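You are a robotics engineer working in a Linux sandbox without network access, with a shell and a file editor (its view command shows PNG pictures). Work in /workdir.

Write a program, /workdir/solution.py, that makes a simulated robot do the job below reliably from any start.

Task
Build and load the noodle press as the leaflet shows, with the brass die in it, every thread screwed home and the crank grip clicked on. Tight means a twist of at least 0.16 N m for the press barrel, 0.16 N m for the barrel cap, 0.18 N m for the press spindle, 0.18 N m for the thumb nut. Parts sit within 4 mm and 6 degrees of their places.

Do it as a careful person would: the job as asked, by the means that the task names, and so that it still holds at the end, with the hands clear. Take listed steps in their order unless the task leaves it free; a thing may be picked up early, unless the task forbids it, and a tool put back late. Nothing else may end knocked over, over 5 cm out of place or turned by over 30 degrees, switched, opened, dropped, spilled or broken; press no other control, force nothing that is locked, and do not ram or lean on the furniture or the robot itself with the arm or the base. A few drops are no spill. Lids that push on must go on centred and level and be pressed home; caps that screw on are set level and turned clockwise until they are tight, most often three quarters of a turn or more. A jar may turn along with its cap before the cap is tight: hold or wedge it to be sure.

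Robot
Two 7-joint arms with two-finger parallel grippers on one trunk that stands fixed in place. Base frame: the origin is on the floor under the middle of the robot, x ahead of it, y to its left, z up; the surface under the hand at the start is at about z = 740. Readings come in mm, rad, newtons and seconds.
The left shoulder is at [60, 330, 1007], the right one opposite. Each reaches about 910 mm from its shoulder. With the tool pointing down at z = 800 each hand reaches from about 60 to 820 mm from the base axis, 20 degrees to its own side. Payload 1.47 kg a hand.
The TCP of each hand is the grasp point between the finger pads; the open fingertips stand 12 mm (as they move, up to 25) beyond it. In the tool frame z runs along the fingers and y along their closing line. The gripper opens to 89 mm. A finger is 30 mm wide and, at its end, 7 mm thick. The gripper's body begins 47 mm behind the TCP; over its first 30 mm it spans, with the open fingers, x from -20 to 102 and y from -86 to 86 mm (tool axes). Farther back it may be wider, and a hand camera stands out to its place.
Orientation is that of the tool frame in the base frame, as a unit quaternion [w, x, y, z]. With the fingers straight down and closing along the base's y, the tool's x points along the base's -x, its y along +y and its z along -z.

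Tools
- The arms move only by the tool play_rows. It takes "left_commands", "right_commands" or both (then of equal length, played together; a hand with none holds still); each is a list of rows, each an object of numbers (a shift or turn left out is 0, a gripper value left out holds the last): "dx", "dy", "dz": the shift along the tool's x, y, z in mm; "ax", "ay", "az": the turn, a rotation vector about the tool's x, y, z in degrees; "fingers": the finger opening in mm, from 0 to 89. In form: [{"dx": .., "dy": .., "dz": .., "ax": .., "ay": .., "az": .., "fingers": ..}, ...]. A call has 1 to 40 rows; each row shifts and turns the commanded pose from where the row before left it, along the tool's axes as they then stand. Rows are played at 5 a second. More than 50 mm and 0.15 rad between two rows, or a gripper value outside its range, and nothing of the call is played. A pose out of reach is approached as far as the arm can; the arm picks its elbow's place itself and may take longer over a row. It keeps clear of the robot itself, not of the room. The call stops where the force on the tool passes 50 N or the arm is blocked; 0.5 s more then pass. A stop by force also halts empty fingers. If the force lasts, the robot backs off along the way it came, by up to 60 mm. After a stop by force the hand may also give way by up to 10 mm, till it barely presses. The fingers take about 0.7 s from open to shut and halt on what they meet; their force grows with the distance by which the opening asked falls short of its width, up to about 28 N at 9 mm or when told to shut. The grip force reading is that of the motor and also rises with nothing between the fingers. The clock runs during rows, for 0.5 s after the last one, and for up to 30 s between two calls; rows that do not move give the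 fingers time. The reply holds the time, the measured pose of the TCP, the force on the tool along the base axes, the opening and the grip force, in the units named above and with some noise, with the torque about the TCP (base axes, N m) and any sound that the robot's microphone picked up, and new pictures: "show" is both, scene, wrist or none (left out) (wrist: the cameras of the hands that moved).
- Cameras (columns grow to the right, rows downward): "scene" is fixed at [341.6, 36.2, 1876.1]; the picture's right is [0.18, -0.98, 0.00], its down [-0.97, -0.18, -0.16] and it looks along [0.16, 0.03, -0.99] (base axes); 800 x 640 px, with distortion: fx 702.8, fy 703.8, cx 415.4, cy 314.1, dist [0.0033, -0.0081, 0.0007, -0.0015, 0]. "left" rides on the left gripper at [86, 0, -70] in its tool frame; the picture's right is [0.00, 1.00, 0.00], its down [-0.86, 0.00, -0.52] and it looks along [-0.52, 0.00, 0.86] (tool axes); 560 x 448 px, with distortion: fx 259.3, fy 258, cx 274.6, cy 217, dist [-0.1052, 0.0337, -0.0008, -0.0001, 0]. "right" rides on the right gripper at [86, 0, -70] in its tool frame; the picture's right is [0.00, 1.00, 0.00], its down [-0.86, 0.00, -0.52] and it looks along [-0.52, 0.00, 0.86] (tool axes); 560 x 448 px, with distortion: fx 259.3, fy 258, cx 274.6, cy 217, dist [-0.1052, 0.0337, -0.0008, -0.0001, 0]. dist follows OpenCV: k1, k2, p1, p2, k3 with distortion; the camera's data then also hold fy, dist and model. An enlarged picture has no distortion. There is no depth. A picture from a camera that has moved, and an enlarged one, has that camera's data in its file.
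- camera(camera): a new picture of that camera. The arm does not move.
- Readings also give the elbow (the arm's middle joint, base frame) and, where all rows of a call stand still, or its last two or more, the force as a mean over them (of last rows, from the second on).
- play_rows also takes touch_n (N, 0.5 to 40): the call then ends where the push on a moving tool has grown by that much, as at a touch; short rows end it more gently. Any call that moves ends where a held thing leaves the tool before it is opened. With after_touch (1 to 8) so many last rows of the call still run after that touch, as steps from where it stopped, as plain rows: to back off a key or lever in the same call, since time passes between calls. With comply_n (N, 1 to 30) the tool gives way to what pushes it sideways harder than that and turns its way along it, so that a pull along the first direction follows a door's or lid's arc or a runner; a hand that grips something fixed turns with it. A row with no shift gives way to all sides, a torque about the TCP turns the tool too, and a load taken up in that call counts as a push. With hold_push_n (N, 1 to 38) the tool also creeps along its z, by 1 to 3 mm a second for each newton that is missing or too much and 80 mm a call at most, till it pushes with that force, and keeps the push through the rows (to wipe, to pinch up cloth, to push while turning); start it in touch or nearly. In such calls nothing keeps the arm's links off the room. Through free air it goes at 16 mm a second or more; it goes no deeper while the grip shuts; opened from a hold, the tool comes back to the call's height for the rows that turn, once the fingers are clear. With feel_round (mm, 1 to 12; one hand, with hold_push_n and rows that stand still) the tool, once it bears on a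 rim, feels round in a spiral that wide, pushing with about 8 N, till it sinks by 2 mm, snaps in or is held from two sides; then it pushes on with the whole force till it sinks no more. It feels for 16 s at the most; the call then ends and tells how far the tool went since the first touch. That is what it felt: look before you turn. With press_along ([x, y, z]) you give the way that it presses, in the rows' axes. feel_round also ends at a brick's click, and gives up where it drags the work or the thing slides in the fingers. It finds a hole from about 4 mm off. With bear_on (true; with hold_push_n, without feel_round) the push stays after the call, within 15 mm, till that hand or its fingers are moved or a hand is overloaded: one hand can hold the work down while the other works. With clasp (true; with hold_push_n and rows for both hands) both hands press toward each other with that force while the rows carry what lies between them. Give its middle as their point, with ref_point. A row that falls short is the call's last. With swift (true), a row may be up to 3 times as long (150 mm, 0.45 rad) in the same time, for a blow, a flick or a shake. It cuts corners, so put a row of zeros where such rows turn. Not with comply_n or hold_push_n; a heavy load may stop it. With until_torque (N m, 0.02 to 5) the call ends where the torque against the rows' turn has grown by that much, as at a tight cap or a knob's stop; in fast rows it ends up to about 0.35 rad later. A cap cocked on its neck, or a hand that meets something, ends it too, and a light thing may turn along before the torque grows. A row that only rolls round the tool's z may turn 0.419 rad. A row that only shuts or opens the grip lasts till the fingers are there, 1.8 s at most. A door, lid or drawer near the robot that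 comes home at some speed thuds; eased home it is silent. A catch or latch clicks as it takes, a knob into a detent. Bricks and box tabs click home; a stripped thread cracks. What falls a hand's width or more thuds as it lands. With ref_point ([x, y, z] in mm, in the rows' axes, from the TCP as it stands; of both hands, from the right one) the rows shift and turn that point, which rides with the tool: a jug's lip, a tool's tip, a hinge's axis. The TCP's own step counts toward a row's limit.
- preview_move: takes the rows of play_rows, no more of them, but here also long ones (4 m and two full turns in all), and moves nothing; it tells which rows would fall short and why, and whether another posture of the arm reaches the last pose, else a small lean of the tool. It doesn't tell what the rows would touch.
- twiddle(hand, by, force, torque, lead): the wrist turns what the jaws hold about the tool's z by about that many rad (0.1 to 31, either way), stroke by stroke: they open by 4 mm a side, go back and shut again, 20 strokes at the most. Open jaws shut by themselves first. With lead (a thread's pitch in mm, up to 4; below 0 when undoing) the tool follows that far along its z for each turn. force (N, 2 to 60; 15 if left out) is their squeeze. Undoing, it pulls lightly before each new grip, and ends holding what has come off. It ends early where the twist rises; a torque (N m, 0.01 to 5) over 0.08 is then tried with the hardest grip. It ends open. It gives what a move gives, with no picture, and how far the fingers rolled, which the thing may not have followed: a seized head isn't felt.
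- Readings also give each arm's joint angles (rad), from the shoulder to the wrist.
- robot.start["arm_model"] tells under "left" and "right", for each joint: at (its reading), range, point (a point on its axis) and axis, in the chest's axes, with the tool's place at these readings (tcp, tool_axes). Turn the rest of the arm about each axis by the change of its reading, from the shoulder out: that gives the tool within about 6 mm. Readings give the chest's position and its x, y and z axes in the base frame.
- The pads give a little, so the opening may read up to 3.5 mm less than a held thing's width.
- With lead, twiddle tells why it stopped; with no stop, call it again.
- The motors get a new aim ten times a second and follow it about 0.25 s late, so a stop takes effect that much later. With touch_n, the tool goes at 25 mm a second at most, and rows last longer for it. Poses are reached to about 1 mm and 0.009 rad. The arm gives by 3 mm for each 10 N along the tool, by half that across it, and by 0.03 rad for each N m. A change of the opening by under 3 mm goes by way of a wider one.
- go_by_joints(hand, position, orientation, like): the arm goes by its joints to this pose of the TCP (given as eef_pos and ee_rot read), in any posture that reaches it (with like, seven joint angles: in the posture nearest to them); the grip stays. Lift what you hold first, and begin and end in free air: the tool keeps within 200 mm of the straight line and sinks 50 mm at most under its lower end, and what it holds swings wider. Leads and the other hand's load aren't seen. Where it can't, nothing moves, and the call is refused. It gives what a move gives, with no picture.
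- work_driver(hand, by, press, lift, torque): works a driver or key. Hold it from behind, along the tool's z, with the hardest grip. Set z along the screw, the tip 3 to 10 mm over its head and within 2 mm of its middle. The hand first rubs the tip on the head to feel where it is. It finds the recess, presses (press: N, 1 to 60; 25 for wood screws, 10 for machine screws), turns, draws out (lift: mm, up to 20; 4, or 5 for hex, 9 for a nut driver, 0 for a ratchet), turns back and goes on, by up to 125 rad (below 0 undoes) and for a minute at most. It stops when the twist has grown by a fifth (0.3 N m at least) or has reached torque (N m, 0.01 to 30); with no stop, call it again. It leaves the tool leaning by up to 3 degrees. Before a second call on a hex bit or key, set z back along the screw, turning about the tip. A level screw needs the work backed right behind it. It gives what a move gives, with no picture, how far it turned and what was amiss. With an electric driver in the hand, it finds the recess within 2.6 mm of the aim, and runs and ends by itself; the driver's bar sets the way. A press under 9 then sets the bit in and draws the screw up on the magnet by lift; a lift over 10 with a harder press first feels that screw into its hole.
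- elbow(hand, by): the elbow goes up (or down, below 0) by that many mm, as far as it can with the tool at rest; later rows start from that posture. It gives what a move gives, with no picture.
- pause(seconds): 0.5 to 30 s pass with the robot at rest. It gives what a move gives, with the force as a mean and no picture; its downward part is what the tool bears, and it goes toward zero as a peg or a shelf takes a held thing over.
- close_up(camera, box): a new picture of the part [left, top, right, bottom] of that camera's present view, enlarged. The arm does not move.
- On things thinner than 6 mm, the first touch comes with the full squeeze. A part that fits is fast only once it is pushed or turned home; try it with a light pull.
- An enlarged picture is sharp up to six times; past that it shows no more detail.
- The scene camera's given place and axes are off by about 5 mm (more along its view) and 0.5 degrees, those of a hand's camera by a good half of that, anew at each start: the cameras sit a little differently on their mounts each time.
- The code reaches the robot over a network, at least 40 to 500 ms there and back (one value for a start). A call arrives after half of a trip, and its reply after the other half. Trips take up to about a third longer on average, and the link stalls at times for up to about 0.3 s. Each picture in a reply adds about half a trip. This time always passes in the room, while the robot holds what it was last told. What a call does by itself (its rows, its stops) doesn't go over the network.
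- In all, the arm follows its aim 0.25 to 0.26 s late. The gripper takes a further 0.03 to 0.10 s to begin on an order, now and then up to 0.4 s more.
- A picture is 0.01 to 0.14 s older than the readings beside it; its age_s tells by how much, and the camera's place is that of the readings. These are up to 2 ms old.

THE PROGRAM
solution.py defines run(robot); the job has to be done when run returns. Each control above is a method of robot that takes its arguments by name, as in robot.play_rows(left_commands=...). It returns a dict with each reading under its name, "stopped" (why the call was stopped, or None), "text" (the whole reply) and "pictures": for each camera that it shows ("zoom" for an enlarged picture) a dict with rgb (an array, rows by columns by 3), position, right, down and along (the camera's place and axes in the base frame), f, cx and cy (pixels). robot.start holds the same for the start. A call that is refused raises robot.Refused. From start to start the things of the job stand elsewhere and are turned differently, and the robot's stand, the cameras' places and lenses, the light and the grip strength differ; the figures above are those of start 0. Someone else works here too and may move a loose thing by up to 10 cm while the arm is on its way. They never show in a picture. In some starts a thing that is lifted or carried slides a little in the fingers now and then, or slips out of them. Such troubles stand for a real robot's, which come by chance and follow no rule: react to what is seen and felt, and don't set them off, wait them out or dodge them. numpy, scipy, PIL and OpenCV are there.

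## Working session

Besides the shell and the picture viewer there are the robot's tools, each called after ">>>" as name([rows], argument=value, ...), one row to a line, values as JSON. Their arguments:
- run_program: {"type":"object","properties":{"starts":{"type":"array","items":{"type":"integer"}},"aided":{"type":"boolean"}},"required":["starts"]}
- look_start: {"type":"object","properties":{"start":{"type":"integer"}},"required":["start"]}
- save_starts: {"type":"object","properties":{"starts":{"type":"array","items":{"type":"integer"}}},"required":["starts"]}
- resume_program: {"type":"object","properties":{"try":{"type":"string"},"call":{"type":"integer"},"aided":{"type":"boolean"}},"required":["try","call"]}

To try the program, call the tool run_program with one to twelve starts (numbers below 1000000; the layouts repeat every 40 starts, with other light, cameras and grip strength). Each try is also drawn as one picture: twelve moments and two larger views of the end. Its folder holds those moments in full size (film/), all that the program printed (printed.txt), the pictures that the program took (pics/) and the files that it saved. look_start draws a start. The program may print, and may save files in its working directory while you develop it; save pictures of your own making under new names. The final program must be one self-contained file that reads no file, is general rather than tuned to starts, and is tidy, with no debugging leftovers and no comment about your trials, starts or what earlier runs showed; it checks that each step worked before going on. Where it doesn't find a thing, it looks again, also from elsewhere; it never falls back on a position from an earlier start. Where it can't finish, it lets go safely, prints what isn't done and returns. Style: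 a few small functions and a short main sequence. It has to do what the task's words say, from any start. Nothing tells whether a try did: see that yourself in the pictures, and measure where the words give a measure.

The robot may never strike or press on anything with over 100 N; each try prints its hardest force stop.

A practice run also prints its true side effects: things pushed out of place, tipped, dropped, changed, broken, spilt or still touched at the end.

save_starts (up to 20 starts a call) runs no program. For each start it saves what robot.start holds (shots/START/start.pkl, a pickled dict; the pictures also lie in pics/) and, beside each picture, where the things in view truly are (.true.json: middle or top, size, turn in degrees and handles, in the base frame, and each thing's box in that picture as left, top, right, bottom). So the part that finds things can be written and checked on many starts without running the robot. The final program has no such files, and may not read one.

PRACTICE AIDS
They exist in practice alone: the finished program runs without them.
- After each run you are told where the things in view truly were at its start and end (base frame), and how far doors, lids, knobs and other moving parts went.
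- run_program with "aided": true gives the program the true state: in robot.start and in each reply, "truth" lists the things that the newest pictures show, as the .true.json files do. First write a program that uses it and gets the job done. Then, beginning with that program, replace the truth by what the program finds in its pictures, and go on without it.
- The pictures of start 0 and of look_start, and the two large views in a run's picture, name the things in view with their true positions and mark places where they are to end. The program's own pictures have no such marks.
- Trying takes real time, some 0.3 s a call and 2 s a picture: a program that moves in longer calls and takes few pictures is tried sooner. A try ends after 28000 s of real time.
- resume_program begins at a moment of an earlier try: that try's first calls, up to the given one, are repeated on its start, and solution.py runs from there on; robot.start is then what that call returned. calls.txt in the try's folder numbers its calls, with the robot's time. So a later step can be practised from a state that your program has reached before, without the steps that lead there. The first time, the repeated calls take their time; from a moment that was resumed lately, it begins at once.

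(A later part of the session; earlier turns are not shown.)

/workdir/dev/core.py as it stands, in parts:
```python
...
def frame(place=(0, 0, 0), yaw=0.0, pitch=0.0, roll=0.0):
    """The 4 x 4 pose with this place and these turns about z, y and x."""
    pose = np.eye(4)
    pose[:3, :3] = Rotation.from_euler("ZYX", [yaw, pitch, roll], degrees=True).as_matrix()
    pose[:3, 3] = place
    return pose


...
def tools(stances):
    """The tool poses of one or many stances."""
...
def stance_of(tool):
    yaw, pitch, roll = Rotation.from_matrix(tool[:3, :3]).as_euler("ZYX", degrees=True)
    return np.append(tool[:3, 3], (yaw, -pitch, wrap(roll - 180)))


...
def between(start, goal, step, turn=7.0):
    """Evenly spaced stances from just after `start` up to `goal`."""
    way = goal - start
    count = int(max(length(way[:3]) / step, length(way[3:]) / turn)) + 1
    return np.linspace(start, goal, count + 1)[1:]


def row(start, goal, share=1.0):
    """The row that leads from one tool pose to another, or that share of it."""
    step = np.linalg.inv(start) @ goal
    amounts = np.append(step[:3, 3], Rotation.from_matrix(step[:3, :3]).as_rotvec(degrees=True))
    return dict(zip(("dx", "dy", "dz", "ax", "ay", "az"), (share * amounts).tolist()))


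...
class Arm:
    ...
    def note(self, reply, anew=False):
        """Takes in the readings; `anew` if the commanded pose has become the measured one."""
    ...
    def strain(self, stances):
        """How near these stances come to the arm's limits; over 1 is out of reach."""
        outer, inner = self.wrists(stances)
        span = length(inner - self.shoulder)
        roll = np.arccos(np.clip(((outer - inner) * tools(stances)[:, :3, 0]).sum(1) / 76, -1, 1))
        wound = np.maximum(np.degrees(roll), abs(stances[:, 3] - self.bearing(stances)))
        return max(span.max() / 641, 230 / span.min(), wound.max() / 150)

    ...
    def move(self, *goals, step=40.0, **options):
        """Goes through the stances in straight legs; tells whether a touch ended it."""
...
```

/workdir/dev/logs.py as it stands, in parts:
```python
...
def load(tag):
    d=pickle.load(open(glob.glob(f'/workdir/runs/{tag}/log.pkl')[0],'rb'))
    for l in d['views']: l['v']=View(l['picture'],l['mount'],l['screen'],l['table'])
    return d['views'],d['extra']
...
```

```bash
cd /workdir; cat > dev/pr.sh <<'E'
#!/bin/bash
# pr.sh tag : compact print of a run's log
sed -e "s/, 'stops so far[^']*'//; s/'stops so far[^']*'//; s/the commanded pose now lies[^\"]*//; s/the force on the tool changed by as much as was asked/TOUCH/; s/'press_along': \[[^]]*\]//; s/np.float64//g" /workdir/runs/$1/printed.txt | grep -v ' \[\]$' | cut -c1-${2:-260}
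E
chmod +x dev/pr.sh; dev/pr.sh 016_start3 | sed -n '/took right \[ 77/,$p' ; echo; dev/pr.sh 016_start4 | grep -E "see#|took|Look|snap|thud" | cut -c1-220; grep -n "94" runs/016_start9/calls.txt | cut -c1-400 | tail -3
```

```text
  took right [ 777.5  -332.38  826.29  -50.14   15.      0.  ] 21.8
put t851 r1020 #412 [] ('right', array([ 777.5 , -332.38,  826.29,  -50.14,   15.  ,    0.  ]))
 see#54 t858 check_load press crank q0.56 at [ 514.26 -100.01 1086.16] yaw-90 change [ 0.12  0.   -0.94 -0.   -2.31 -0.  ] T[514.0, -134.0, 1105.0] yaw-90.0 tilt0 z[1085.0, 1125.0]
insert t858 r1032 #417 [] ('right', array([ 514.4 ,  -97.57, 1116.33,  -90.03,   15.32,   -0.  ]))
  inserted True [ 514.8   -99.51 1028.71] aim [ 514.4  -100.01 1028.  ]
 see#55 t873 fit press crank q0.31 at [ 514.4  -100.01 1030.55] yaw-90 change [ 0.    0.    2.55  0.    0.   -0.  ] T[516.0, -137.0, 1043.0] yaw-88.0 tilt12 z[1014.0, 1071.0]
take t873 r1053 #425 ['thumb nut'] None
 see#57 t888 take thumb nut q0.43 at [ 739.98 -142.91  740.  ] yaw0 change [ 0.52 -0.18  0.    0.    0.    0.  ] T[740.0, -144.0, 747.0] yaw171.0 tilt0 z[740.0, 755.0]
  took right [ 738.54 -148.3   803.27   75.     30.      0.  ] 29.4
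put t896 r1073 #440 [] ('right', array([ 738.54, -148.3 ,  803.27,   75.  ,   30.  ,    0.  ]))
 see#58 t903 check_load thumb nut q0.43 at [ 512.34 -100.47 1076.83] yaw30 change [-3.69  0.    1.66  0.   -2.63  0.  ] T[514.0, -100.0, 1088.0] yaw129.0 tilt0 z[1080.0, 1095.0]
insert t903 r1080 #444 [] ('right', array([ 509.37, -102.91, 1113.27,   29.97,   29.59,    0.  ]))
   [446 t907] play_rows {'touch_n': 4} [510.2, -102.9, 1086.1] [-1.2, -0.3, -0.2] 29.4 [, "stopped in row 12 (right hand): TOUCH; "]
   [448 t926] play_rows {'hold_push_n': 8, 'feel_round': 4, } [511.6, -102.0, 1079.7] [-11.0, -2.6, 7.4] 27.2 ['the right tool went since the first touch: [1.5, 1.1, -0.8]']
   [450 t928] play_rows {'touch_n': 4} [511.3, -102.0, 1079.7] [-1.1, -0.4, 0.2] 27.2 [, "stopped in row 2 (right hand): TOUCH; "]
  inserted True [ 516.05  -99.85 1043.66] aim [ 514.4  -100.01 1048.  ]
screw t932 r1139 #454 ['thumb nut'] ('right', array([ 509.37, -102.91, 1113.27,   29.97,   29.59,    0.  ]))
   [463 t1005] twiddle {'hand': 'right', 'by': 30, 'lead': 1.25, 'force': 20, 'torque': 0.27} [515.4, -99.9, 1073.1] [0.7, -0.1, -0.8] 44.0 [, 'fingers rolled: 18.85', 'strokes: 7']
   [464 t1074] twiddle {'hand': 'right', 'by': 30, 'lead': 1.25, 'force': 20, 'torque': 0.27} [515.2, -99.7, 1070.9] [-0.3, 0.5, -0.6] 42.1 [, 'fingers rolled: 18.85', 'strokes: 7']
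   [465 t1094] twiddle {'hand': 'right', 'by': 30, 'lead': 1.25, 'force': 20, 'torque': 0.27} [515.2, -100.2, 1070.8] [0.2, 0.8, -0.1] 42.1 [, 'fingers rolled: 0.035', 'strokes: 2', 'stopped: the twist at the wrist rose to the torque asked for']
 see#59 t1097 fit thumb nut q0.35 at [ 514.4  -100.01 1039.53] yaw-0 change [ 0.    0.   -0.47  0.    0.   -0.  ] T[515.0, -100.0, 1048.0] yaw114.0 tilt0 z[1040.0, 1055.0]
 see#60 t1097 fit press crank q0.41 at [ 514.4  -100.01 1028.  ] yaw-88 change [0.   0.   0.   0.   0.   1.79] T[516.0, -134.0, 1047.0] yaw-89.0 tilt0 z[1028.0, 1067.0]
take t1097 r1320 #469 ['crank grip'] None
 see#62 t1111 take crank grip q0.48 at [ 635.35 -251.33  770.  ] yaw68 change [ 0.07 -0.14 -0.    0.    0.    0.  ] T[636.0, -251.0, 791.0] yaw-111.0 tilt0 z[770.0, 812.0]
  took right [ 635.35 -251.33  896.25    8.      0.      0.  ] 22.8
put t1127 r1339 #489 [] ('right', array([ 635.35, -251.33,  896.25,    8.  ,    0.  ,    0.  ]))
 see#63 t1133 put press crank q0.48 at [ 514.39 -100.04 1028.  ] yaw-88 change [-0.01 -0.03  0.    0.    0.    0.01] T[516.0, -134.0, 1047.0] yaw-89.0 tilt0 z[1028.0, 1067.0]
 see#64 t1134 check_load crank grip q0.35 at [ 517.03 -169.89 1083.45] yaw15 change [ 0.44  0.    0.36  0.    1.   -0.  ] T[517.0, -170.0, 1105.0] yaw-108.0 tilt0 z[1084.0, 1126.0]
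insert t1134 r1347 #495 [] ('right', array([ 516.58, -169.97, 1129.1 ,   15.  ,    0.2 ,    0.  ]))
   [497 t1143] play_rows {'touch_n': 4} [516.4, -169.9, 1085.3] [0.1, 0.7, 1.0] 22.8 ['heard: snap', "stopped in row 33 (right hand): TOUCH; "]
  inserted True [ 516.5 -170.  1040.2] aim [ 516.55 -170.01 1040.  ]
click t1144 r1356 #498 [] ('right', array([ 516.4 , -169.9 , 1085.3 ,   15.06,    0.33,   -0.16]))
 see#65 t1154 fit crank grip q0.44 at [ 516.55 -170.01 1039.38] yaw0 change [ 0.    0.   -0.62  0.    0.    0.  ] T[518.0, -170.0, 1061.0] yaw-107.0 tilt0 z[1040.0, 1082.0]
left [ 515.07 -100.87  760.  ] -0.03540476602105602
right [ 514.4  -100.01  760.  ] -0.02677808267341601

 see#14 t107 take slotted die q0.57 at [544.57 389.25 740.  ] yaw0 change [2.37 1.83 0.   0.   0.   0.  ] T[544.0, 390.0, 747.0] yaw78.0 tilt0 z[740.0, 754.0]
  took left [543.27 388.49 798.72  30.    15.     0.  ] 52.0
 see#15 t130 check_load slotted die q0.57 at [513.51 165.16 882.76] yaw-75 change [-1.55 -0.    2.42  0.   -3.62  0.  ] T[514.0, 164.0, 893.0] yaw-27.0 tilt0 z[886.0, 900.0]
 see#16 t148 fit slotted die q0.41 at [514.67 164.55 754.82] yaw-0 change [ 0.    0.   -0.18  0.    0.   -0.  ] T[515.0, 164.0, 762.0] yaw-27.0 tilt0 z[755.0, 769.0]
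 see#18 t165 take coarse die q0.47 at [595.66 233.07 740.  ] yaw0 change [ 0.87 -0.51  0.    0.    0.    0.  ] T[595.0, 233.0, 747.0] yaw-98.0 tilt0 z[740.0, 754.0]
  took left [595.66 233.07 815.61  30.    -0.     0.  ] 51.7
 see#19 t184 check_load coarse die q0.60 at [514.31 -61.76 882.49] yaw-90 change [-3.35  0.    3.2  -0.   -2.92 -0.  ] T[514.0, -64.0, 893.0] yaw142.0 tilt0 z[885.0, 900.0]
 see#20 t203 fit coarse die q0.35 at [514.57 -65.45 753.73] yaw-0 change [ 0.   -0.   -1.27  0.    0.   -0.  ] T[515.0, -66.0, 762.0] yaw143.0 tilt0 z[755.0, 769.0]
 see#22 t223 take catch bowl q0.50 at [388.84 208.66 740.  ] yaw0 change [-2.59  1.22  0.    0.    0.    0.  ] T[388.0, 207.0, 763.0] yaw-14.0 tilt0 z[740.0, 786.0]
  took right [344.04 234.52 832.76  60.     0.   -13.  ] 7.2
 see#23 t240 check_load catch bowl q0.54 at [410.18  53.97 821.54] yaw0 change [ 2.75  0.   -0.46 -0.   -0.94 -0.  ] T[410.0, 53.0, 844.0] yaw20.0 tilt1 z[820.0, 868.0]
 see#24 t285 fit catch bowl q0.30 at [515.11  50.64 762.58] yaw0 change [ 0.   -0.    2.58  0.    0.   -0.  ] T[517.0, 50.0, 783.0] yaw21.0 tilt0 z[760.0, 806.0]
 see#26 t307 take fine die q0.55 at [682.52 287.71 740.  ] yaw0 change [-0.75 -0.67  0.    0.    0.    0.  ] T[682.0, 288.0, 747.0] yaw-52.0 tilt0 z[740.0, 754.0]
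  took left [682.52 287.71 795.61   0.     0.     0.  ] 51.6
 see#27 t330 check_load fine die q0.65 at [511.56  51.23 873.36] yaw-30 change [-4.1   0.    4.02  0.   -3.95  0.  ] T[515.0, 49.0, 885.0] yaw-82.0 tilt0 z[877.0, 892.0]
 see#28 t345 fit fine die q0.46 at [514.62  49.55 844.46] yaw-0 change [ 0.    0.   -0.54  0.    0.   -0.  ] T[514.0, 50.0, 852.0] yaw-84.0 tilt0 z[845.0, 859.0]
 see#30 t368 take press barrel q0.35 at [563.21 484.94 740.  ] yaw0 change [-4.08  2.98  0.    0.    0.    0.  ] T[559.0, 484.0, 792.0] yaw15.0 tilt0 z[740.0, 845.0]
  took left [563.21 484.94 886.46  15.     0.     0.  ] 52.7
 see#31 t389 check_load press barrel q0.51 at [510.45  51.19 902.39] yaw-30 change [-4.33 -0.   -1.3   0.   -2.68 -0.  ] T[510.0, 52.0, 954.0] yaw-30.0 tilt0 z[901.0, 1006.0]
 see#32 t447 fit press barrel q0.47 at [514.62  49.55 844.05] yaw-0 change [ 0.    0.   -0.95  0.    0.   -0.  ] T[515.0, 50.0, 898.0] yaw150.0 tilt0 z[845.0, 950.0]
 see#34 t462 take rice dough q0.52 at [675.73 101.3  740.  ] yaw0 change [-2.21 -0.25  0.    0.    0.    0.  ] T[676.0, 102.0, 769.0] yaw151.0 tilt0 z[740.0, 798.0]
  took left [675.73 101.3  840.68 -15.     0.     0.  ] 44.2
 see#35 t483 check_load rice dough q0.38 at [513.87  50.42 967.35] yaw-30 change [-1.03  0.   -1.46  0.   -5.84  0.  ] T[514.0, 50.0, 995.0] yaw136.0 tilt0 z[966.0, 1024.0]
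 see#36 t526 fit rice dough q0.20 at [514.62  49.55 858.65] yaw-0 change [ 0.    0.   -0.35  0.    0.   -0.  ] T[515.0, 51.0, 888.0] yaw143.0 tilt0 z[859.0, 917.0]
 see#38 t548 take press piston q0.75 at [ 643.38 -257.28  740.  ] yaw0 change [0.26 0.1  0.   0.   0.   0.  ] T[643.0, -258.0, 755.0] yaw-128.0 tilt0 z[740.0, 771.0]
  took right [ 643.38 -257.28  815.29    0.      0.      0.  ] 15.9
 see#39 t566 check_load press piston q0.68 at [515.06  50.28 964.27] yaw45 change [-0.7  -0.    1.83 -0.    1.15 -0.  ] T[516.0, 51.0, 982.0] yaw-83.0 tilt0 z[966.0, 998.0]
 see#40 t584 fit press piston q0.39 at [515.11  50.64 916.07] yaw0 change [ 0.   -0.   -0.93  0.    0.   -0.  ] T[515.0, 51.0, 932.0] yaw-80.0 tilt0 z[917.0, 948.0]
 see#42 t599 take barrel cap q0.71 at [ 563.97 -416.96  740.  ] yaw0 change [-0.3  0.7  0.   0.   0.   0. ] T[563.0, -417.0, 754.0] yaw-16.0 tilt0 z[740.0, 768.0]
  took right [ 563.97 -416.96  807.92  -15.      0.      0.  ] 61.0
 see#43 t620 check_load barrel cap q0.66 at [515.45  50.79 987.42] yaw45 change [-0.12 -0.    0.48  0.   -0.2  -0.  ] T[515.0, 50.0, 1002.0] yaw45.0 tilt0 z[988.0, 1016.0]
 see#44 t679 fit barrel cap q0.71 at [515.11  50.64 937.52] yaw0 change [ 0.   -0.   -0.48  0.    0.   -0.  ] T[515.0, 50.0, 952.0] yaw47.0 tilt0 z[938.0, 966.0]
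 see#46 t710 take press spindle q0.50 at [720.1  -6.1 746. ] yaw70 change [ 2.59 -0.19  0.    0.    0.    0.  ] T[720.0, -6.0, 799.0] yaw-110.0 tilt0 z[746.0, 853.0]
  took right [718.14  -7.01 900.18  25.    15.     0.  ] 25.2
 see#47 t728 check_load press spindle q0.60 at [ 513.85   48.93 1019.1 ] yaw45 change [-3.06 -0.    4.16 -0.    0.61  0.  ] T[515.0, 50.0, 1077.0] yaw-90.0 tilt0 z[1024.0, 1131.0]
 see#48 t863 fit press spindle q0.38 at [514.62  49.55 949.39] yaw-0 change [ 0.    0.    1.39  0.    0.   -0.  ] T[515.0, 50.0, 1001.0] yaw-127.0 tilt0 z[948.0, 1055.0]
 see#50 t875 take press crank q0.58 at [ 357.04 -319.06  740.  ] yaw-76 change [ 1.58 -0.34  0.    0.    0.   -1.42] T[365.0, -352.0, 759.0] yaw-76.0 tilt0 z[740.0, 779.0]
  took left [ 357.04 -319.06  823.26  -76.42    0.      0.  ] 22.0
 see#51 t892 check_load press crank q0.58 at [ 515.34   50.29 1086.24] yaw-90 change [-0.9  -0.    0.35  0.   -2.25  0.  ] T[515.0, 16.0, 1107.0] yaw-90.0 tilt0 z[1087.0, 1126.0]
 see#52 t912 fit press crank q0.24 at [ 514.62   49.55 1024.77] yaw-90 change [-0.   -0.   -3.23  0.    0.   -0.  ] T[517.0, 14.0, 1044.0] yaw-88.0 tilt10 z[1017.0, 1071.0]
 see#54 t934 take thumb nut q0.54 at [ 581.41 -176.95  740.  ] yaw0 change [-0.19 -0.36  0.    0.    0.    0.  ] T[581.0, -178.0, 747.0] yaw156.0 tilt0 z[740.0, 755.0]
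  took right [ 581.41 -176.95  799.12   15.      0.      0.  ] 29.5
 see#55 t955 check_load thumb nut q0.47 at [ 512.42   48.16 1076.92] yaw45 change [-3.39 -0.    2.59  0.   11.17  0.  ] T[514.0, 50.0, 1087.0] yaw-173.0 tilt1 z[1079.0, 1095.0]
 see#56 t1133 fit thumb nut q0.41 at [ 515.11   50.64 1039.7 ] yaw0 change [ 0.  -0.  -0.3  0.   0.  -0. ] T[515.0, 50.0, 1048.0] yaw173.0 tilt0 z[1040.0, 1055.0]
 see#57 t1133 fit press crank q0.19 at [ 514.62   49.55 1028.  ] yaw-85 change [-0.  -0.   0.   0.   0.   5.2] T[517.0, 16.0, 1047.0] yaw-87.0 tilt0 z[1028.0, 1067.0]
 see#59 t1147 take crank grip q0.46 at [692.14 -85.75 770.  ] yaw70 change [0.54 1.19 0.   0.   0.   0.  ] T[691.0, -86.0, 791.0] yaw-110.0 tilt0 z[770.0, 812.0]
  took right [692.14 -85.75 856.25  25.     0.     0.  ] 22.0
 see#60 t1163 put press crank q0.47 at [ 514.58   50.59 1028.  ] yaw-86 change [-0.04  1.04  0.    0.    0.    3.56] T[517.0, 16.0, 1047.0] yaw-87.0 tilt0 z[1028.0, 1067.0]
 see#61 t1164 check_load crank grip q0.39 at [ 512.95  -20.91 1082.07] yaw30 change [-1.27  0.    1.84  0.    1.02  0.  ] T[513.0, -21.0, 1105.0] yaw-105.0 tilt1 z[1084.0, 1126.0]
   [507 t1177] play_rows {'touch_n': 4} [519.1, -19.3, 1085.6] [1.1, 0.8, 0.3] 22.0 ['heard: snap', "stopped in row 33 (right hand): TOUCH; "]
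 see#62 t1188 fit crank grip q0.59 at [ 518.89  -19.28 1039.49] yaw0 change [ 0.    0.   -0.51  0.    0.    0.  ] T[518.0, -20.0, 1061.0] yaw-105.0 tilt0 z[1040.0, 1082.0]
94:94 191.5 s play_rows
```

```bash
cd /workdir; cat > /tmp/p9.py <<'E'
def run(robot):
    np.set_printoptions(precision=2, suppress=True, linewidth=200)
    s = robot.start
    print([k for k in s]); 
    print(s['left_joint angles'], s['left_eef_pos'], s['left_elbow'])
    tool = frame(s['left_eef_pos']); tool[:3,:3] = Rotation.from_quat(np.roll(s['left_ee_rot'], -1)).as_matrix()
    st = stance_of(tool); print(st)
    goal = np.array([513.2, -117.09, 916.21, 74.83, 14.93, 0.])
    P = tools(np.array([st, *between(st, goal, 40), goal]))
    rows = [row(a, b) for a, b in zip(P, P[1:])]
    r = robot.preview_move(left_commands=rows); print({k: v for k, v in r.items() if k not in ('pictures',)})
    for i in range(0, len(rows), 3):
        r = robot.play_rows(left_commands=rows[i:i+3]); print(r['left_eef_pos'], P[min(i+3, len(rows))][:3,3], r['left_joint angles'], r['left_elbow'], r['stopped'])
    print(r['text'])
    r = robot.camera(camera='scene')
E
cat dev/core.py /tmp/p9.py > solution.py; python - <<'E'
import pickle
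s=pickle.load(open('/workdir/shots/9/start.pkl','rb'))
print(s['arm_model']['left'])
E
```

```text
{'at': [1.41913, -0.93515, -0.69237, 2.08637, -0.55851, 1.81951, -2.33298], 'range': [[-3.05433, 3.05433], [-2.02458, 2.05949], [-3.05433, 3.05433], [-0.05236, 3.15905], [-3.05433, 3.05433], [-1.65806, 3.10669], [-3.05433, 3.05433]], 'point': [[60.0, 330.0, 0.0], [60.0, 330.0, 0.0], [24.4, 563.1, 174.0], [61.1, 544.4, 206.5], [308.8, 344.3, 354.5], [308.8, 344.3, 354.5], [361.3, 289.3, 257.5]], 'axis': [[0.0, 0.0, -1.0], [0.9885, 0.1512, 0.0], [0.1216, -0.7954, -0.5938], [0.7036, 0.491, -0.5136], [-0.6691, 0.7012, -0.2462], [0.7235, 0.6903, 0.0], [-0.0001, 0.0001, 1.0]], 'slides': [False, False, False, False, False, False, False], 'tcp': [361.3, 289.3, 107.7], 'tool_axes': [[-1.0, 0.0002, -0.0001], [0.0002, 1.0, -0.0001], [0.0001, -0.0001, -1.0]]}
```

>>> resume_program(try="016_start9", call=93)

```text
start 9: the program ran to its end; ended at 195 s after 7 calls; force stops 0; side effects: np coarse is still touched; picture: runs/017_start9/film.png
truly, at the start (base frame, mm): catch bowl middle [562.0, 488.0, 763.0], turned -138.0 degrees; fine die middle [734.0, 225.0, 747.0], turned -80.0 degrees; slotted die middle [286.0, 152.0, 747.0], turned 107.0 degrees; coarse die middle [679.0, 360.0, 747.0], turned 119.0 degrees; rice dough middle [852.0, -254.0, 769.0], turned 130.0 degrees; press piston middle [289.0, -59.0, 755.0], turned -1.0 degrees; press crank middle [689.0, -10.0, 759.0], turned 144.0 degrees; press barrel middle [511.0, 298.0, 792.0], turned -11.0 degrees; barrel cap middle [582.0, -344.0, 754.0], turned 59.0 degrees; press spindle middle [615.0, -142.0, 799.0], turned -82.0 degrees; thumb nut middle [783.0, -163.0, 747.0], turned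 55.0 degrees; crank grip middle [626.0, -227.0, 791.0], turned -82.0 degrees; dough saucer middle [490.0, -230.0, 747.0], turned -90.0 degrees; spindle rack middle [621.0, -187.0, 761.0], turned -82.0 degrees
truly, at the end (base frame, mm): catch bowl middle [562.0, 488.0, 763.0], turned -138.0 degrees; fine die middle [734.0, 225.0, 747.0], turned -80.0 degrees; slotted die middle [515.0, 118.0, 765.0], turned 137.0 degrees; coarse die middle [546.0, -25.0, 874.0], turned 171.0 degrees; rice dough middle [852.0, -254.0, 769.0], turned 130.0 degrees; press piston middle [289.0, -59.0, 755.0], turned -1.0 degrees; press crank middle [689.0, -10.0, 759.0], turned 144.0 degrees; press barrel middle [511.0, 298.0, 792.0], turned -11.0 degrees; barrel cap middle [582.0, -344.0, 754.0], turned 59.0 degrees; press spindle middle [615.0, -142.0, 799.0], turned -82.0 degrees; thumb nut middle [783.0, -163.0, 747.0], turned 55.0 degrees; crank grip middle [626.0, -227.0, 791.0], turned -82.0 degrees; spindle rack middle [621.0, -187.0, 761.0], turned -82.0 degrees; dough saucer middle [490.0, -230.0, 747.0], turned -90.0 degrees
['stopped', 'text', 'time', 'left_eef_pos', 'left_ee_rot', 'left_ft_force', 'left_ft_torque', 'left_opening', 'left_grasp_force', 'left_joint angles', 'left_elbow', 'right_eef_pos', 'right_ee_rot', 'right_ft_force', 'right_ft_torque', 'right_opening', 'right_grasp_force', 'right_joint angles', 'right_elbow', "left joints allow a turn about the tool's z of", 'chest position', 'chest axes', 'pictures', 'arm_model']
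[2.093, -1.225, -1.799, 1.765, -1.435, 1.091, 0.693] [677.2, 359.6, 799.1] [247.1, 542.9, 1093.8]
[677.2  359.6  799.1   -0.25  14.7    0.15]
{'stopped': None, 'text': 'left hand would fall short: row 11, 12, 13 (row 11: joint 1 at its end (1 is at the shoulder); short by 14.0 mm and 0.035 rad; another posture of the arm reaches the last pose)', 'left hand would fall short': 'row 11, 12, 13 (row 11: joint 1 at its end (1 is at the shoulder); short by 14.0 mm and 0.035 rad; another posture of the arm reaches the last pose)'}
[636.9, 247.9, 824.4] [639.35 249.59 826.13] [2.238, -1.11, -1.752, 1.89, -1.429, 1.182, 1.269] [266.4, 510.3, 1128.8] None
[600.2, 138.1, 850.8] [601.51 139.59 853.15] [2.512, -1.012, -1.752, 1.836, -1.325, 1.316, 1.749] [295.8, 436.2, 1153.8] None
[561.2, 27.9, 878.3] [563.66  29.58 880.18] [2.866, -0.99, -1.792, 1.621, -1.213, 1.496, 2.149] [313.6, 349.8, 1158.0] None
[542.1, -31.7, 895.5] [525.82 -80.42 907.2 ] [3.06, -1.197, -1.609, 1.412, -1.381, 1.777, 2.375] [337.1, 299.1, 1113.5] None
[542.1, -31.6, 895.5] [ 513.2  -117.09  916.21] [3.06, -1.197, -1.609, 1.414, -1.382, 1.777, 2.375] [337.1, 299.1, 1113.5] None
time: 194.3
left_eef_pos: [542.1, -31.6, 895.5]
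left_ee_rot: [-0.063, 0.853, 0.505, 0.114]
left_ft_force: [0.5, -0.4, 3.2]
left_ft_torque: [-0.02, -0.08, 0.02]
left_opening: 51.5
left_grasp_force: 21.5
left_joint angles: [3.06, -1.197, -1.609, 1.414, -1.382, 1.777, 2.375]
left_elbow: [337.1, 299.1, 1113.5]
left hand out of reach, approached as far as the arm can: row 1 (row 1: joint 1 at its end (1 is at the shoulder); short by 39.0 mm and 0.087 rad)
right_eef_pos: [249.3, -560.1, 1080.5]
right_ee_rot: [0.0, -0.643, 0.765, -0.002]
right_ft_force: [1.0, 0.5, 0.4]
right_ft_torque: [0.01, 0.01, -0.02]
right_opening: 61.7
right_grasp_force: 0.1
right_joint angles: [-2.534, 1.171, 2.41, 2.185, -0.716, 1.911, 1.731]
right_elbow: [-129.2, -504.8, 1156.9]
left joints allow a turn about the tool's z of: [5.411, -0.698]
chest position: [0.0, -0.0, 1007.1]
chest axes: [[1.0, 0.0, 0.0], [0.0, 1.0, 0.0], [0.0, 0.0, 1.0]]
```

```bash
cd /workdir; cat > /tmp/p9.py <<'E'
def run(robot):
    np.set_printoptions(precision=2, suppress=True, linewidth=200)
    arms = [Arm(robot, s) for s in ('left', 'right')]
    for arm in arms:
        print(arm.side, robot.start[arm.side + '_joint angles'], robot.start[arm.side + '_eef_pos'])
        q = np.roll(Rotation.from_matrix(tools(arm.parking)[:3, :3]).as_quat(), 1)
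        try:
            r = robot.go_by_joints(hand=arm.side, position=arm.parking[:3].tolist(), orientation=q.tolist(), like=[-2.2, 1.1, 2.2, 2.2, -0.8, 1.8, 1.7])
            print(r['time'], r[arm.side + '_joint angles'], r[arm.side + '_eef_pos'], r[arm.side + '_elbow'], r['stopped'], r['text'][-300:])
            arm.note(r, anew=True); print(arm.stance)
        except robot.Refused as e:
            print('refused', e); arm.move(arm.parking)
    for arm in arms:
        s = arm.sign
        for g in ([513, -117 * s, 1100, 75 * -s, 0, 0], [300, -100 * s, 1000, 0, 0, 0], [280, 150 * s, 1000, 0, 0, 0], [280, 330 * s, 1000, 0, 0, 0], [280, 520 * s, 1000, 90 * s, 0, 0], [280, 520 * s, 1000, -90 * s, 0, 0], [700, 400 * s, 1000, 0, 0, 0], arm.parking):
            g = np.array(g, float)
            try: arm.move(g)
            except Trouble as t: print(t); arm.stance = g
            r = robot.play_rows(**{arm.side + '_commands': [{}]})
            print(g, round(arm.strain(g[None]), 2), r[arm.side + '_joint angles'], r[arm.side + '_elbow'])
E
cat dev/core.py /tmp/p9.py > solution.py
```

```text
(no output)
```

>>> run_program(starts=[9,1], aided=true)

```text
start 9: the program ran to its end; ended at 91 s after 34 calls; force stops 0; side effects: none; picture: runs/018_start9/film.png
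truly, at the start (base frame, mm): catch bowl middle [562.0, 488.0, 763.0], turned -138.0 degrees; fine die middle [734.0, 225.0, 747.0], turned -80.0 degrees; slotted die middle [286.0, 152.0, 747.0], turned 107.0 degrees; coarse die middle [679.0, 360.0, 747.0], turned 119.0 degrees; rice dough middle [852.0, -254.0, 769.0], turned 130.0 degrees; press piston middle [289.0, -59.0, 755.0], turned -1.0 degrees; press crank middle [689.0, -10.0, 759.0], turned 144.0 degrees; press barrel middle [511.0, 298.0, 792.0], turned -11.0 degrees; barrel cap middle [582.0, -344.0, 754.0], turned 59.0 degrees; press spindle middle [615.0, -142.0, 799.0], turned -82.0 degrees; thumb nut middle [783.0, -163.0, 747.0], turned 55.0 degrees; crank grip middle [626.0, -227.0, 791.0], turned -82.0 degrees; dough saucer middle [490.0, -230.0, 747.0], turned -90.0 degrees; spindle rack middle [621.0, -187.0, 761.0], turned -82.0 degrees
truly, at the end (base frame, mm): catch bowl middle [562.0, 488.0, 763.0], turned -138.0 degrees; fine die middle [734.0, 225.0, 747.0], turned -80.0 degrees; slotted die middle [286.0, 152.0, 747.0], turned 107.0 degrees; coarse die middle [679.0, 360.0, 747.0], turned 119.0 degrees; rice dough middle [852.0, -254.0, 769.0], turned 130.0 degrees; press piston middle [289.0, -59.0, 755.0], turned -1.0 degrees; press crank middle [689.0, -10.0, 759.0], turned 144.0 degrees; press barrel middle [511.0, 298.0, 792.0], turned -11.0 degrees; barrel cap middle [582.0, -344.0, 754.0], turned 59.0 degrees; press spindle middle [615.0, -142.0, 799.0], turned -82.0 degrees; thumb nut middle [783.0, -163.0, 747.0], turned 55.0 degrees; crank grip middle [626.0, -227.0, 791.0], turned -82.0 degrees
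 0.0, -0.02]
right_opening: 88.9
right_grasp_force: 0.2
right_joint angles: [-2.513, 1.189, 2.409, 2.182, -0.726, 1.929, 1.745]
right_elbow: [-127.9, -511.7, 1151.9]
chest position: [0.0, -0.0, 1007.1]
chest axes: [[1.0, -0.0001, 0.0], [0.0001, 1.0, 0.0], [0.0, 0.0, 1.0]]
[ 249.2  -560.3  1080.2   -99.98   -0.01    0.16]
[ 513. -117. 1100.  -75.    0.    0.] 1.02 [0.576, 0.932, 1.065, 0.384, -0.878, 1.99, -0.326] [244.7, 157.2, 1161.8]
[ 300. -100. 1000.    0.    0.    0.] 0.75 [-0.279, 0.431, 1.555, 1.871, -0.447, 1.29, 1.445] [192.1, 315.5, 1273.3]
the left arm fell short
[ 280.  150. 1000.    0.    0.    0.] 0.72 [-1.312, 1.093, 2.409, 2.506, -0.635, 1.59, 1.461] [158.4, 556.3, 1177.9]
the left arm fell short
[ 280.  330. 1000.    0.    0.    0.] 0.82 [-1.702, 1.597, 2.524, 2.601, -0.7, 2.028, 1.141] [51.4, 626.5, 1042.2]
the left arm fell short
[ 280.  520. 1000.   90.    0.    0.] 0.71 [-2.32, 1.552, 2.372, 2.449, -0.89, 2.032, 1.916] [-110.6, 570.9, 1050.7]
the left arm fell short
[ 280.  520. 1000.  -90.    0.    0.] 0.87 [-2.061, 1.768, 2.454, 2.41, -0.96, 2.281, -1.038] [-49.5, 607.6, 989.3]
the left arm fell short
[ 700.  400. 1000.    0.    0.    0.] 0.96 [-0.859, 1.122, 1.642, 1.162, -1.176, 1.801, 0.408] [271.0, 495.1, 1136.3]
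the left arm fell short
[ 250.  560. 1080.  100.    0.    0.] 0.61 [-2.524, 1.293, 2.457, 2.217, -0.742, 2.016, 1.81] [-143.1, 515.7, 1124.6]
[ 513.  117. 1100.   75.    0.    0.] 1.02 [0.571, 0.93, 1.045, 0.391, -0.855, 1.983, -0.328] [246.1, -158.8, 1158.9]
[ 300.  100. 1000.    0.    0.    0.] 0.75 [-0.258, 0.291, 1.461, 1.883, -0.304, 1.243, 1.342] [160.7, -299.8, 1285.8]
the right arm fell short
[ 280. -150. 1000.    0.    0.    0.] 0.72 [-1.368, 1.047, 2.424, 2.513, -0.604, 1.552, 1.419] [140.0, -553.7, 1190.5]
the right arm fell short
[ 280. -330. 1000.    0.    0.    0.] 0.82 [-1.754, 1.553, 2.529, 2.608, -0.677, 1.986, 1.107] [38.6, -624.3, 1055.3]
the right arm fell short
[ 280. -520. 1000.  -90.    0.    0.] 0.71 [-2.382, 1.489, 2.365, 2.456, -0.86, 1.972, 1.868] [-124.6, -555.6, 1067.8]
the right arm fell short
[ 280. -520. 1000.   90.    0.    0.] 0.87 [-2.066, 1.763, 2.452, 2.41, -0.958, 2.279, -1.042] [-49.2, -606.8, 988.0]
the right arm fell short
[ 700. -400. 1000.    0.    0.    0.] 0.96 [-0.857, 1.115, 1.623, 1.161, -1.164, 1.791, 0.401] [272.1, -495.5, 1139.2]
the right arm fell short
[ 250. -560. 1080. -100.    0.    0.] 0.61 [-2.519, 1.288, 2.456, 2.21, -0.742, 2.019, 1.81] [-139.5, -516.4, 1127.7]

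start 1: the program ran to its end; ended at 90 s after 34 calls; force stops 0; side effects: none; picture: runs/018_start1/film.png
truly, at the start (base frame, mm): catch bowl middle [371.0, 175.0, 763.0], turned -103.0 degrees; fine die middle [653.0, 138.0, 747.0], turned -89.0 degrees; slotted die middle [549.0, 338.0, 747.0], turned -172.0 degrees; coarse die middle [619.0, 251.0, 747.0], turned 90.0 degrees; rice dough middle [377.0, -244.0, 769.0], turned 168.0 degrees; press piston middle [803.0, -287.0, 755.0], turned 12.0 degrees; press crank middle [643.0, -295.0, 759.0], turned 87.0 degrees; press barrel middle [377.0, -43.0, 792.0], turned 158.0 degrees; barrel cap middle [375.0, -374.0, 754.0], turned -113.0 degrees; press spindle middle [661.0, -65.0, 799.0], turned -101.0 degrees; thumb nut middle [733.0, -177.0, 747.0], turned 70.0 degrees; crank grip middle [644.0, -148.0, 791.0], turned -101.0 degrees; dough saucer middle [490.0, -280.0, 747.0], turned -90.0 degrees; spindle rack middle [652.0, -109.0, 761.0], turned -101.0 degrees
truly, at the end (base frame, mm): catch bowl middle [371.0, 175.0, 763.0], turned -103.0 degrees; fine die middle [653.0, 138.0, 747.0], turned -89.0 degrees; slotted die middle [549.0, 338.0, 747.0], turned -172.0 degrees; coarse die middle [619.0, 251.0, 747.0], turned 90.0 degrees; rice dough middle [377.0, -244.0, 769.0], turned 168.0 degrees; press piston middle [803.0, -287.0, 755.0], turned 12.0 degrees; press crank middle [643.0, -295.0, 759.0], turned 87.0 degrees; press barrel middle [377.0, -43.0, 792.0], turned 158.0 degrees; barrel cap middle [375.0, -374.0, 754.0], turned -113.0 degrees; press spindle middle [661.0, -65.0, 799.0], turned -101.0 degrees; thumb nut middle [733.0, -177.0, 747.0], turned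 70.0 degrees; crank grip middle [644.0, -148.0, 791.0], turned -101.0 degrees
-509.0, 1149.6] None , 1.1]
right_ft_torque: [0.01, -0.01, 0.03]
right_opening: 89.0
right_grasp_force: 0.1
right_joint angles: [-2.506, 1.194, 2.409, 2.182, -0.73, 1.93, 1.749]
right_elbow: [-128.5, -509.0, 1149.6]
chest position: [0.1, 0.1, 1006.9]
chest axes: [[1.0, -0.0001, 0.0], [0.0001, 1.0, 0.0], [0.0, 0.0, 1.0]]
[ 250.   -560.2  1080.    -99.82   -0.01    0.16]
[ 513. -117. 1100.  -75.    0.    0.] 1.02 [0.59, 0.927, 1.044, 0.374, -0.867, 1.99, -0.339] [242.6, 151.9, 1161.1]
[ 300. -100. 1000.    0.    0.    0.] 0.75 [-0.269, 0.244, 1.454, 1.888, -0.264, 1.227, 1.302] [145.6, 299.5, 1287.0]
[ 280.  150. 1000.    0.    0.    0.] 0.72 [-1.372, 1.045, 2.428, 2.505, -0.606, 1.553, 1.401] [142.0, 552.4, 1188.7]
the left arm fell short
[ 280.  330. 1000.    0.    0.    0.] 0.82 [-1.761, 1.552, 2.515, 2.602, -0.696, 1.976, 1.075] [33.3, 622.4, 1055.6]
the left arm fell short
[ 280.  520. 1000.   90.    0.    0.] 0.71 [-2.381, 1.484, 2.354, 2.456, -0.867, 1.95, 1.854] [-123.6, 554.7, 1071.1]
the left arm fell short
[ 280.  520. 1000.  -90.    0.    0.] 0.87 [-2.047, 1.77, 2.45, 2.403, -0.972, 2.278, -1.047] [-44.4, 608.9, 990.8]
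the left arm fell short
[ 700.  400. 1000.    0.    0.    0.] 0.96 [-0.826, 1.124, 1.642, 1.126, -1.19, 1.808, 0.394] [277.7, 486.9, 1135.2]
the left arm fell short
[ 250.  560. 1080.  100.    0.    0.] 0.61 [-2.501, 1.306, 2.454, 2.211, -0.75, 2.018, 1.812] [-136.1, 519.8, 1122.6]
[ 513.  117. 1100.   75.    0.    0.] 1.02 [0.583, 0.923, 1.002, 0.379, -0.82, 1.981, -0.335] [242.6, -154.4, 1161.6]
[ 300.  100. 1000.    0.    0.    0.] 0.75 [-0.223, 0.232, 1.396, 1.88, -0.246, 1.229, 1.297] [142.6, -295.3, 1290.0]
[ 280. -150. 1000.    0.    0.    0.] 0.72 [-1.379, 1.031, 2.428, 2.51, -0.599, 1.538, 1.41] [138.9, -549.6, 1194.4]
the right arm fell short
[ 280. -330. 1000.    0.    0.    0.] 0.82 [-1.77, 1.548, 2.522, 2.616, -0.684, 1.969, 1.094] [33.0, -622.1, 1057.5]
the right arm fell short
[ 280. -520. 1000.  -90.    0.    0.] 0.71 [-2.4, 1.489, 2.358, 2.463, -0.86, 1.955, 1.857] [-125.6, -556.2, 1069.7]
the right arm fell short
[ 280. -520. 1000.   90.    0.    0.] 0.87 [-2.058, 1.778, 2.456, 2.412, -0.962, 2.288, -1.033] [-50.9, -608.1, 988.4]
the right arm fell short
[ 700. -400. 1000.    0.    0.    0.] 0.96 [-0.852, 1.133, 1.655, 1.152, -1.194, 1.808, 0.408] [274.6, -495.9, 1134.3]
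the right arm fell short
[ 250. -560. 1080. -100.    0.    0.] 0.61 [-2.508, 1.319, 2.463, 2.218, -0.747, 2.033, 1.827] [-146.6, -518.9, 1119.7]
```

```bash
cd /workdir; head -8 runs/018_start9/printed.txt | cut -c1-300; sed -n 1,12p runs/018_start9/calls.txt; cat > /tmp/p9.py <<'E'
def run(robot):
    np.set_printoptions(precision=2, suppress=True, linewidth=200)
    arm = Arm(robot, 'left')
    print(arm.stance)
    for g in ([280, 150, 1000, 0, 0, 0], [280, 330, 1000, 0, 0, 0]):
        goal = np.array(g, float); st = arm.stance
        P = tools(np.array([st, *between(st, goal, 40), goal]))
        rows = [row(a, b) for a, b in zip(P, P[1:])]
        print(robot.preview_move(left_commands=rows)['text'])
        r = robot.play_rows(left_commands=rows); print(r['left_eef_pos'], r['left_joint angles'], r['stopped'], [l for l in r['text'].split('\n') if 'hand' in l or 'stop' in l])
        r = robot.play_rows(left_commands=[{}] * 3); print(r['left_eef_pos'], r['left_joint angles'], r['stopped'], [l for l in r['text'].split('\n') if 'hand' in l or 'stop' in l])
        arm.stance = goal
E
cat dev/core.py /tmp/p9.py > solution.py
```

```text
left [1.419, -0.935, -0.693, 2.086, -0.559, 1.819, -2.334] [361.5, 289.3, 1114.5]
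6.2 [-2.506, 1.192, 2.407, 2.18, -0.728, 1.932, 1.752] [249.4, 559.9, 1080.1] [-126.8, 514.1, 1147.9] None right_ft_torque: [-0.02, 0.02, 0.0]
right_opening: 88.9
right_grasp_force: 0.0
right_joint angles: [0.387, -0.058, 0.073, 1.85, 0.003, 1.349, -2.681]
right_elbow: [90.9, -312.6, 1306.7]
chest position: [-0.1, -0.0, 1007.1]
chest axes: [[1.0, 0.0001, 0.0001], [-0.0001, 1.0, 0.0], [-0.0001, 0.0, 1.0]]
1 6.2 s go_by_joints
2 12.2 s go_by_joints
3 18.1 s play_rows
4 19.1 s play_rows
5 22.4 s play_rows
6 23.4 s play_rows
7 25.8 s play_rows
8 26.8 s play_rows
9 28.8 s play_rows
10 29.8 s play_rows
11 33.3 s play_rows
12 34.3 s play_rows
```

>>> resume_program(try="018_start9", call=6)

```text
start 9: the program crashed; ended at 23 s after 0 calls; force stops 0; side effects: none; picture: runs/019_start9/film.png
truly, at the start (base frame, mm): catch bowl middle [562.0, 488.0, 763.0], turned -138.0 degrees; fine die middle [734.0, 225.0, 747.0], turned -80.0 degrees; slotted die middle [286.0, 152.0, 747.0], turned 107.0 degrees; coarse die middle [679.0, 360.0, 747.0], turned 119.0 degrees; rice dough middle [852.0, -254.0, 769.0], turned 130.0 degrees; press piston middle [289.0, -59.0, 755.0], turned -1.0 degrees; press crank middle [689.0, -10.0, 759.0], turned 144.0 degrees; press barrel middle [511.0, 298.0, 792.0], turned -11.0 degrees; barrel cap middle [582.0, -344.0, 754.0], turned 59.0 degrees; press spindle middle [615.0, -142.0, 799.0], turned -82.0 degrees; thumb nut middle [783.0, -163.0, 747.0], turned 55.0 degrees; crank grip middle [626.0, -227.0, 791.0], turned -82.0 degrees; dough saucer middle [490.0, -230.0, 747.0], turned -90.0 degrees; spindle rack middle [621.0, -187.0, 761.0], turned -82.0 degrees
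truly, at the end (base frame, mm): catch bowl middle [562.0, 488.0, 763.0], turned -138.0 degrees; fine die middle [734.0, 225.0, 747.0], turned -80.0 degrees; slotted die middle [286.0, 152.0, 747.0], turned 107.0 degrees; coarse die middle [679.0, 360.0, 747.0], turned 119.0 degrees; rice dough middle [852.0, -254.0, 769.0], turned 130.0 degrees; press piston middle [289.0, -59.0, 755.0], turned -1.0 degrees; press crank middle [689.0, -10.0, 759.0], turned 144.0 degrees; press barrel middle [511.0, 298.0, 792.0], turned -11.0 degrees; barrel cap middle [582.0, -344.0, 754.0], turned 59.0 degrees; press spindle middle [615.0, -142.0, 799.0], turned -82.0 degrees; thumb nut middle [783.0, -163.0, 747.0], turned 55.0 degrees; crank grip middle [626.0, -227.0, 791.0], turned -82.0 degrees; dough saucer middle [490.0, -230.0, 747.0], turned -90.0 degrees; spindle rack middle [621.0, -187.0, 761.0], turned -82.0 degrees
Traceback (most recent call last):
  File "solution.py", line 1186, in run
    arm = Arm(robot, 'left')
  File "solution.py", line 459, in __init__
    self.whole = View(start["pictures"][side])
                      ~~~~~~~~~~~~~~~~~^^^^^^
KeyError: 'left'
```

```bash
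cd /workdir; sed -i "s/    arm = Arm(robot, 'left')/    class arm: stance = np.array([300, -100, 1000, 0, 0, 0.])/" /tmp/p9.py; cat dev/core.py /tmp/p9.py > solution.py
```

```text
(no output)
```

>>> resume_program(try="018_start9", call=6)

```text
start 9: the program ran to its end; ended at 31 s after 6 calls; force stops 0; side effects: none; picture: runs/020_start9/film.png
truly, at the start (base frame, mm): catch bowl middle [562.0, 488.0, 763.0], turned -138.0 degrees; fine die middle [734.0, 225.0, 747.0], turned -80.0 degrees; slotted die middle [286.0, 152.0, 747.0], turned 107.0 degrees; coarse die middle [679.0, 360.0, 747.0], turned 119.0 degrees; rice dough middle [852.0, -254.0, 769.0], turned 130.0 degrees; press piston middle [289.0, -59.0, 755.0], turned -1.0 degrees; press crank middle [689.0, -10.0, 759.0], turned 144.0 degrees; press barrel middle [511.0, 298.0, 792.0], turned -11.0 degrees; barrel cap middle [582.0, -344.0, 754.0], turned 59.0 degrees; press spindle middle [615.0, -142.0, 799.0], turned -82.0 degrees; thumb nut middle [783.0, -163.0, 747.0], turned 55.0 degrees; crank grip middle [626.0, -227.0, 791.0], turned -82.0 degrees; dough saucer middle [490.0, -230.0, 747.0], turned -90.0 degrees; spindle rack middle [621.0, -187.0, 761.0], turned -82.0 degrees
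truly, at the end (base frame, mm): catch bowl middle [562.0, 488.0, 763.0], turned -138.0 degrees; fine die middle [734.0, 225.0, 747.0], turned -80.0 degrees; slotted die middle [286.0, 152.0, 747.0], turned 107.0 degrees; coarse die middle [679.0, 360.0, 747.0], turned 119.0 degrees; rice dough middle [852.0, -254.0, 769.0], turned 130.0 degrees; press piston middle [289.0, -59.0, 755.0], turned -1.0 degrees; press crank middle [689.0, -10.0, 759.0], turned 144.0 degrees; press barrel middle [511.0, 298.0, 792.0], turned -11.0 degrees; barrel cap middle [582.0, -344.0, 754.0], turned 59.0 degrees; press spindle middle [615.0, -142.0, 799.0], turned -82.0 degrees; thumb nut middle [783.0, -163.0, 747.0], turned 55.0 degrees; crank grip middle [626.0, -227.0, 791.0], turned -82.0 degrees
[ 300. -100. 1000.    0.    0.    0.]
every row is in reach
[262.5, 148.8, 999.0] [-1.314, 1.091, 2.412, 2.51, -0.635, 1.588, 1.464] None []
[262.7, 148.7, 999.1] [-1.312, 1.091, 2.41, 2.508, -0.634, 1.588, 1.464] None []
every row is in reach
[257.4, 329.9, 999.7] [-1.705, 1.597, 2.525, 2.602, -0.7, 2.028, 1.143] None []
[257.5, 329.7, 999.8] [-1.703, 1.597, 2.525, 2.602, -0.7, 2.028, 1.143] None []
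```

```bash
cd /workdir; cat > /tmp/p9.py <<'E'
def run(robot):
    np.set_printoptions(precision=2, suppress=True, linewidth=200)
    def tool(r):
        t = frame(r['left_eef_pos']); t[:3,:3] = Rotation.from_quat(np.roll(r['left_ee_rot'], -1)).as_matrix(); return t
    st = stance_of(tool(robot.start)); print(st)
    for g in ([400, 200, 1100, 0, 0, 0], [250, 560, 1080, 100, 0, 0], [480, -80, 1100, -75, 0, 0], [250, 560, 1080, 100, 0, 0], [513, -117, 1100, -75, 0, 0], [300, -100, 1000, 0, 0, 0]):
        goal = np.array(g, float)
        P = tools(np.array([st, *between(st, goal, 40), goal]))
        rows = [row(a, b) for a, b in zip(P, P[1:])]
        print(g, robot.preview_move(left_commands=rows)['text'])
        r = robot.play_rows(left_commands=rows); print(stance_of(tool(r)), r['left_joint angles'], r['stopped'], [l for l in r['text'].split('\n') if 'hand' in l or 'stop' in l])
        r = robot.play_rows(left_commands=[{}] * 3); print(stance_of(tool(r)), r['stopped'], [l for l in r['text'].split('\n') if 'hand' in l or 'stop' in l])
        st = goal
E
cat dev/core.py /tmp/p9.py > solution.py
```

```text
(no output)
```

>>> resume_program(try="018_start9", call=2)

```text
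start 9: the program ran to its end; ended at 52 s after 18 calls; force stops 0; side effects: none; picture: runs/021_start9/film.png
truly, at the start (base frame, mm): catch bowl middle [562.0, 488.0, 763.0], turned -138.0 degrees; fine die middle [734.0, 225.0, 747.0], turned -80.0 degrees; slotted die middle [286.0, 152.0, 747.0], turned 107.0 degrees; coarse die middle [679.0, 360.0, 747.0], turned 119.0 degrees; rice dough middle [852.0, -254.0, 769.0], turned 130.0 degrees; press piston middle [289.0, -59.0, 755.0], turned -1.0 degrees; press crank middle [689.0, -10.0, 759.0], turned 144.0 degrees; press barrel middle [511.0, 298.0, 792.0], turned -11.0 degrees; barrel cap middle [582.0, -344.0, 754.0], turned 59.0 degrees; press spindle middle [615.0, -142.0, 799.0], turned -82.0 degrees; thumb nut middle [783.0, -163.0, 747.0], turned 55.0 degrees; crank grip middle [626.0, -227.0, 791.0], turned -82.0 degrees; dough saucer middle [490.0, -230.0, 747.0], turned -90.0 degrees; spindle rack middle [621.0, -187.0, 761.0], turned -82.0 degrees
truly, at the end (base frame, mm): catch bowl middle [562.0, 488.0, 763.0], turned -138.0 degrees; fine die middle [734.0, 225.0, 747.0], turned -80.0 degrees; slotted die middle [286.0, 152.0, 747.0], turned 107.0 degrees; coarse die middle [679.0, 360.0, 747.0], turned 119.0 degrees; rice dough middle [852.0, -254.0, 769.0], turned 130.0 degrees; press piston middle [289.0, -59.0, 755.0], turned -1.0 degrees; press crank middle [689.0, -10.0, 759.0], turned 144.0 degrees; press barrel middle [511.0, 298.0, 792.0], turned -11.0 degrees; barrel cap middle [582.0, -344.0, 754.0], turned 59.0 degrees; press spindle middle [615.0, -142.0, 799.0], turned -82.0 degrees; thumb nut middle [783.0, -163.0, 747.0], turned 55.0 degrees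; crank grip middle [626.0, -227.0, 791.0], turned -82.0 degrees; dough saucer middle [490.0, -230.0, 747.0], turned -90.0 degrees; spindle rack middle [621.0, -187.0, 761.0], turned -82.0 degrees
[ 250.1   559.7  1079.9    99.82    0.01    0.16]
[400, 200, 1100, 0, 0, 0] every row is in reach
[ 402.    202.   1101.5     0.11   -0.11    0.11] [-1.45, 0.757, 2.278, 1.986, -0.553, 1.688, 0.916] None []
[ 402.    202.   1101.4     0.23    0.      0.11] None []
[250, 560, 1080, 100, 0, 0] every row is in reach
[ 248.5   559.5  1080.3   100.46    0.22   -0.26] [-2.501, 1.204, 2.414, 2.185, -0.735, 1.939, 1.77] None []
[ 248.7   559.3  1080.3   100.39    0.22   -0.26] None []
[480, -80, 1100, -75, 0, 0] every row is in reach
[ 481.5   -80.3  1102.4   -74.47   -0.21    0.27] [0.14, 0.744, 1.281, 0.998, -0.738, 1.81, -0.185] None []
[ 481.8   -79.9  1102.5   -74.4    -0.12    0.34] None []
[250, 560, 1080, 100, 0, 0] every row is in reach
[ 249.2   560.   1080.2   100.3    -0.03   -0.32] [-2.527, 1.182, 2.409, 2.185, -0.719, 1.916, 1.744] None []
[ 249.4   559.7  1080.2   100.23   -0.03   -0.32] None []
[513, -117, 1100, -75, 0, 0] left hand would fall short: row 26 (row 26: the arm is stretched; short by 10.0 mm and 0.035 rad; no clear posture reaches the last pose from here; it does with the tool turned by [-0.122, -0.227, 0.0] rad about the base axes)
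[ 511.9  -106.1  1100.    -72.75    0.12    0.23] [0.532, 0.906, 1.049, 0.456, -0.833, 1.96, -0.314] None ['left hand out of reach, approached as far as the arm can: row 26 (row 26: the arm is stretched; short by 9.0 mm and 0.035 rad)']
[ 511.7  -106.3  1100.8   -72.59    0.05    0.32] None []
[300, -100, 1000, 0, 0, 0] every row is in reach
[ 299.1   -99.5  1000.1     2.52    0.23    0.11] [-0.216, 0.23, 1.388, 1.876, -0.246, 1.232, 1.293] None []
[ 299.3   -99.5  1000.2     2.52    0.23    0.11] None []
```

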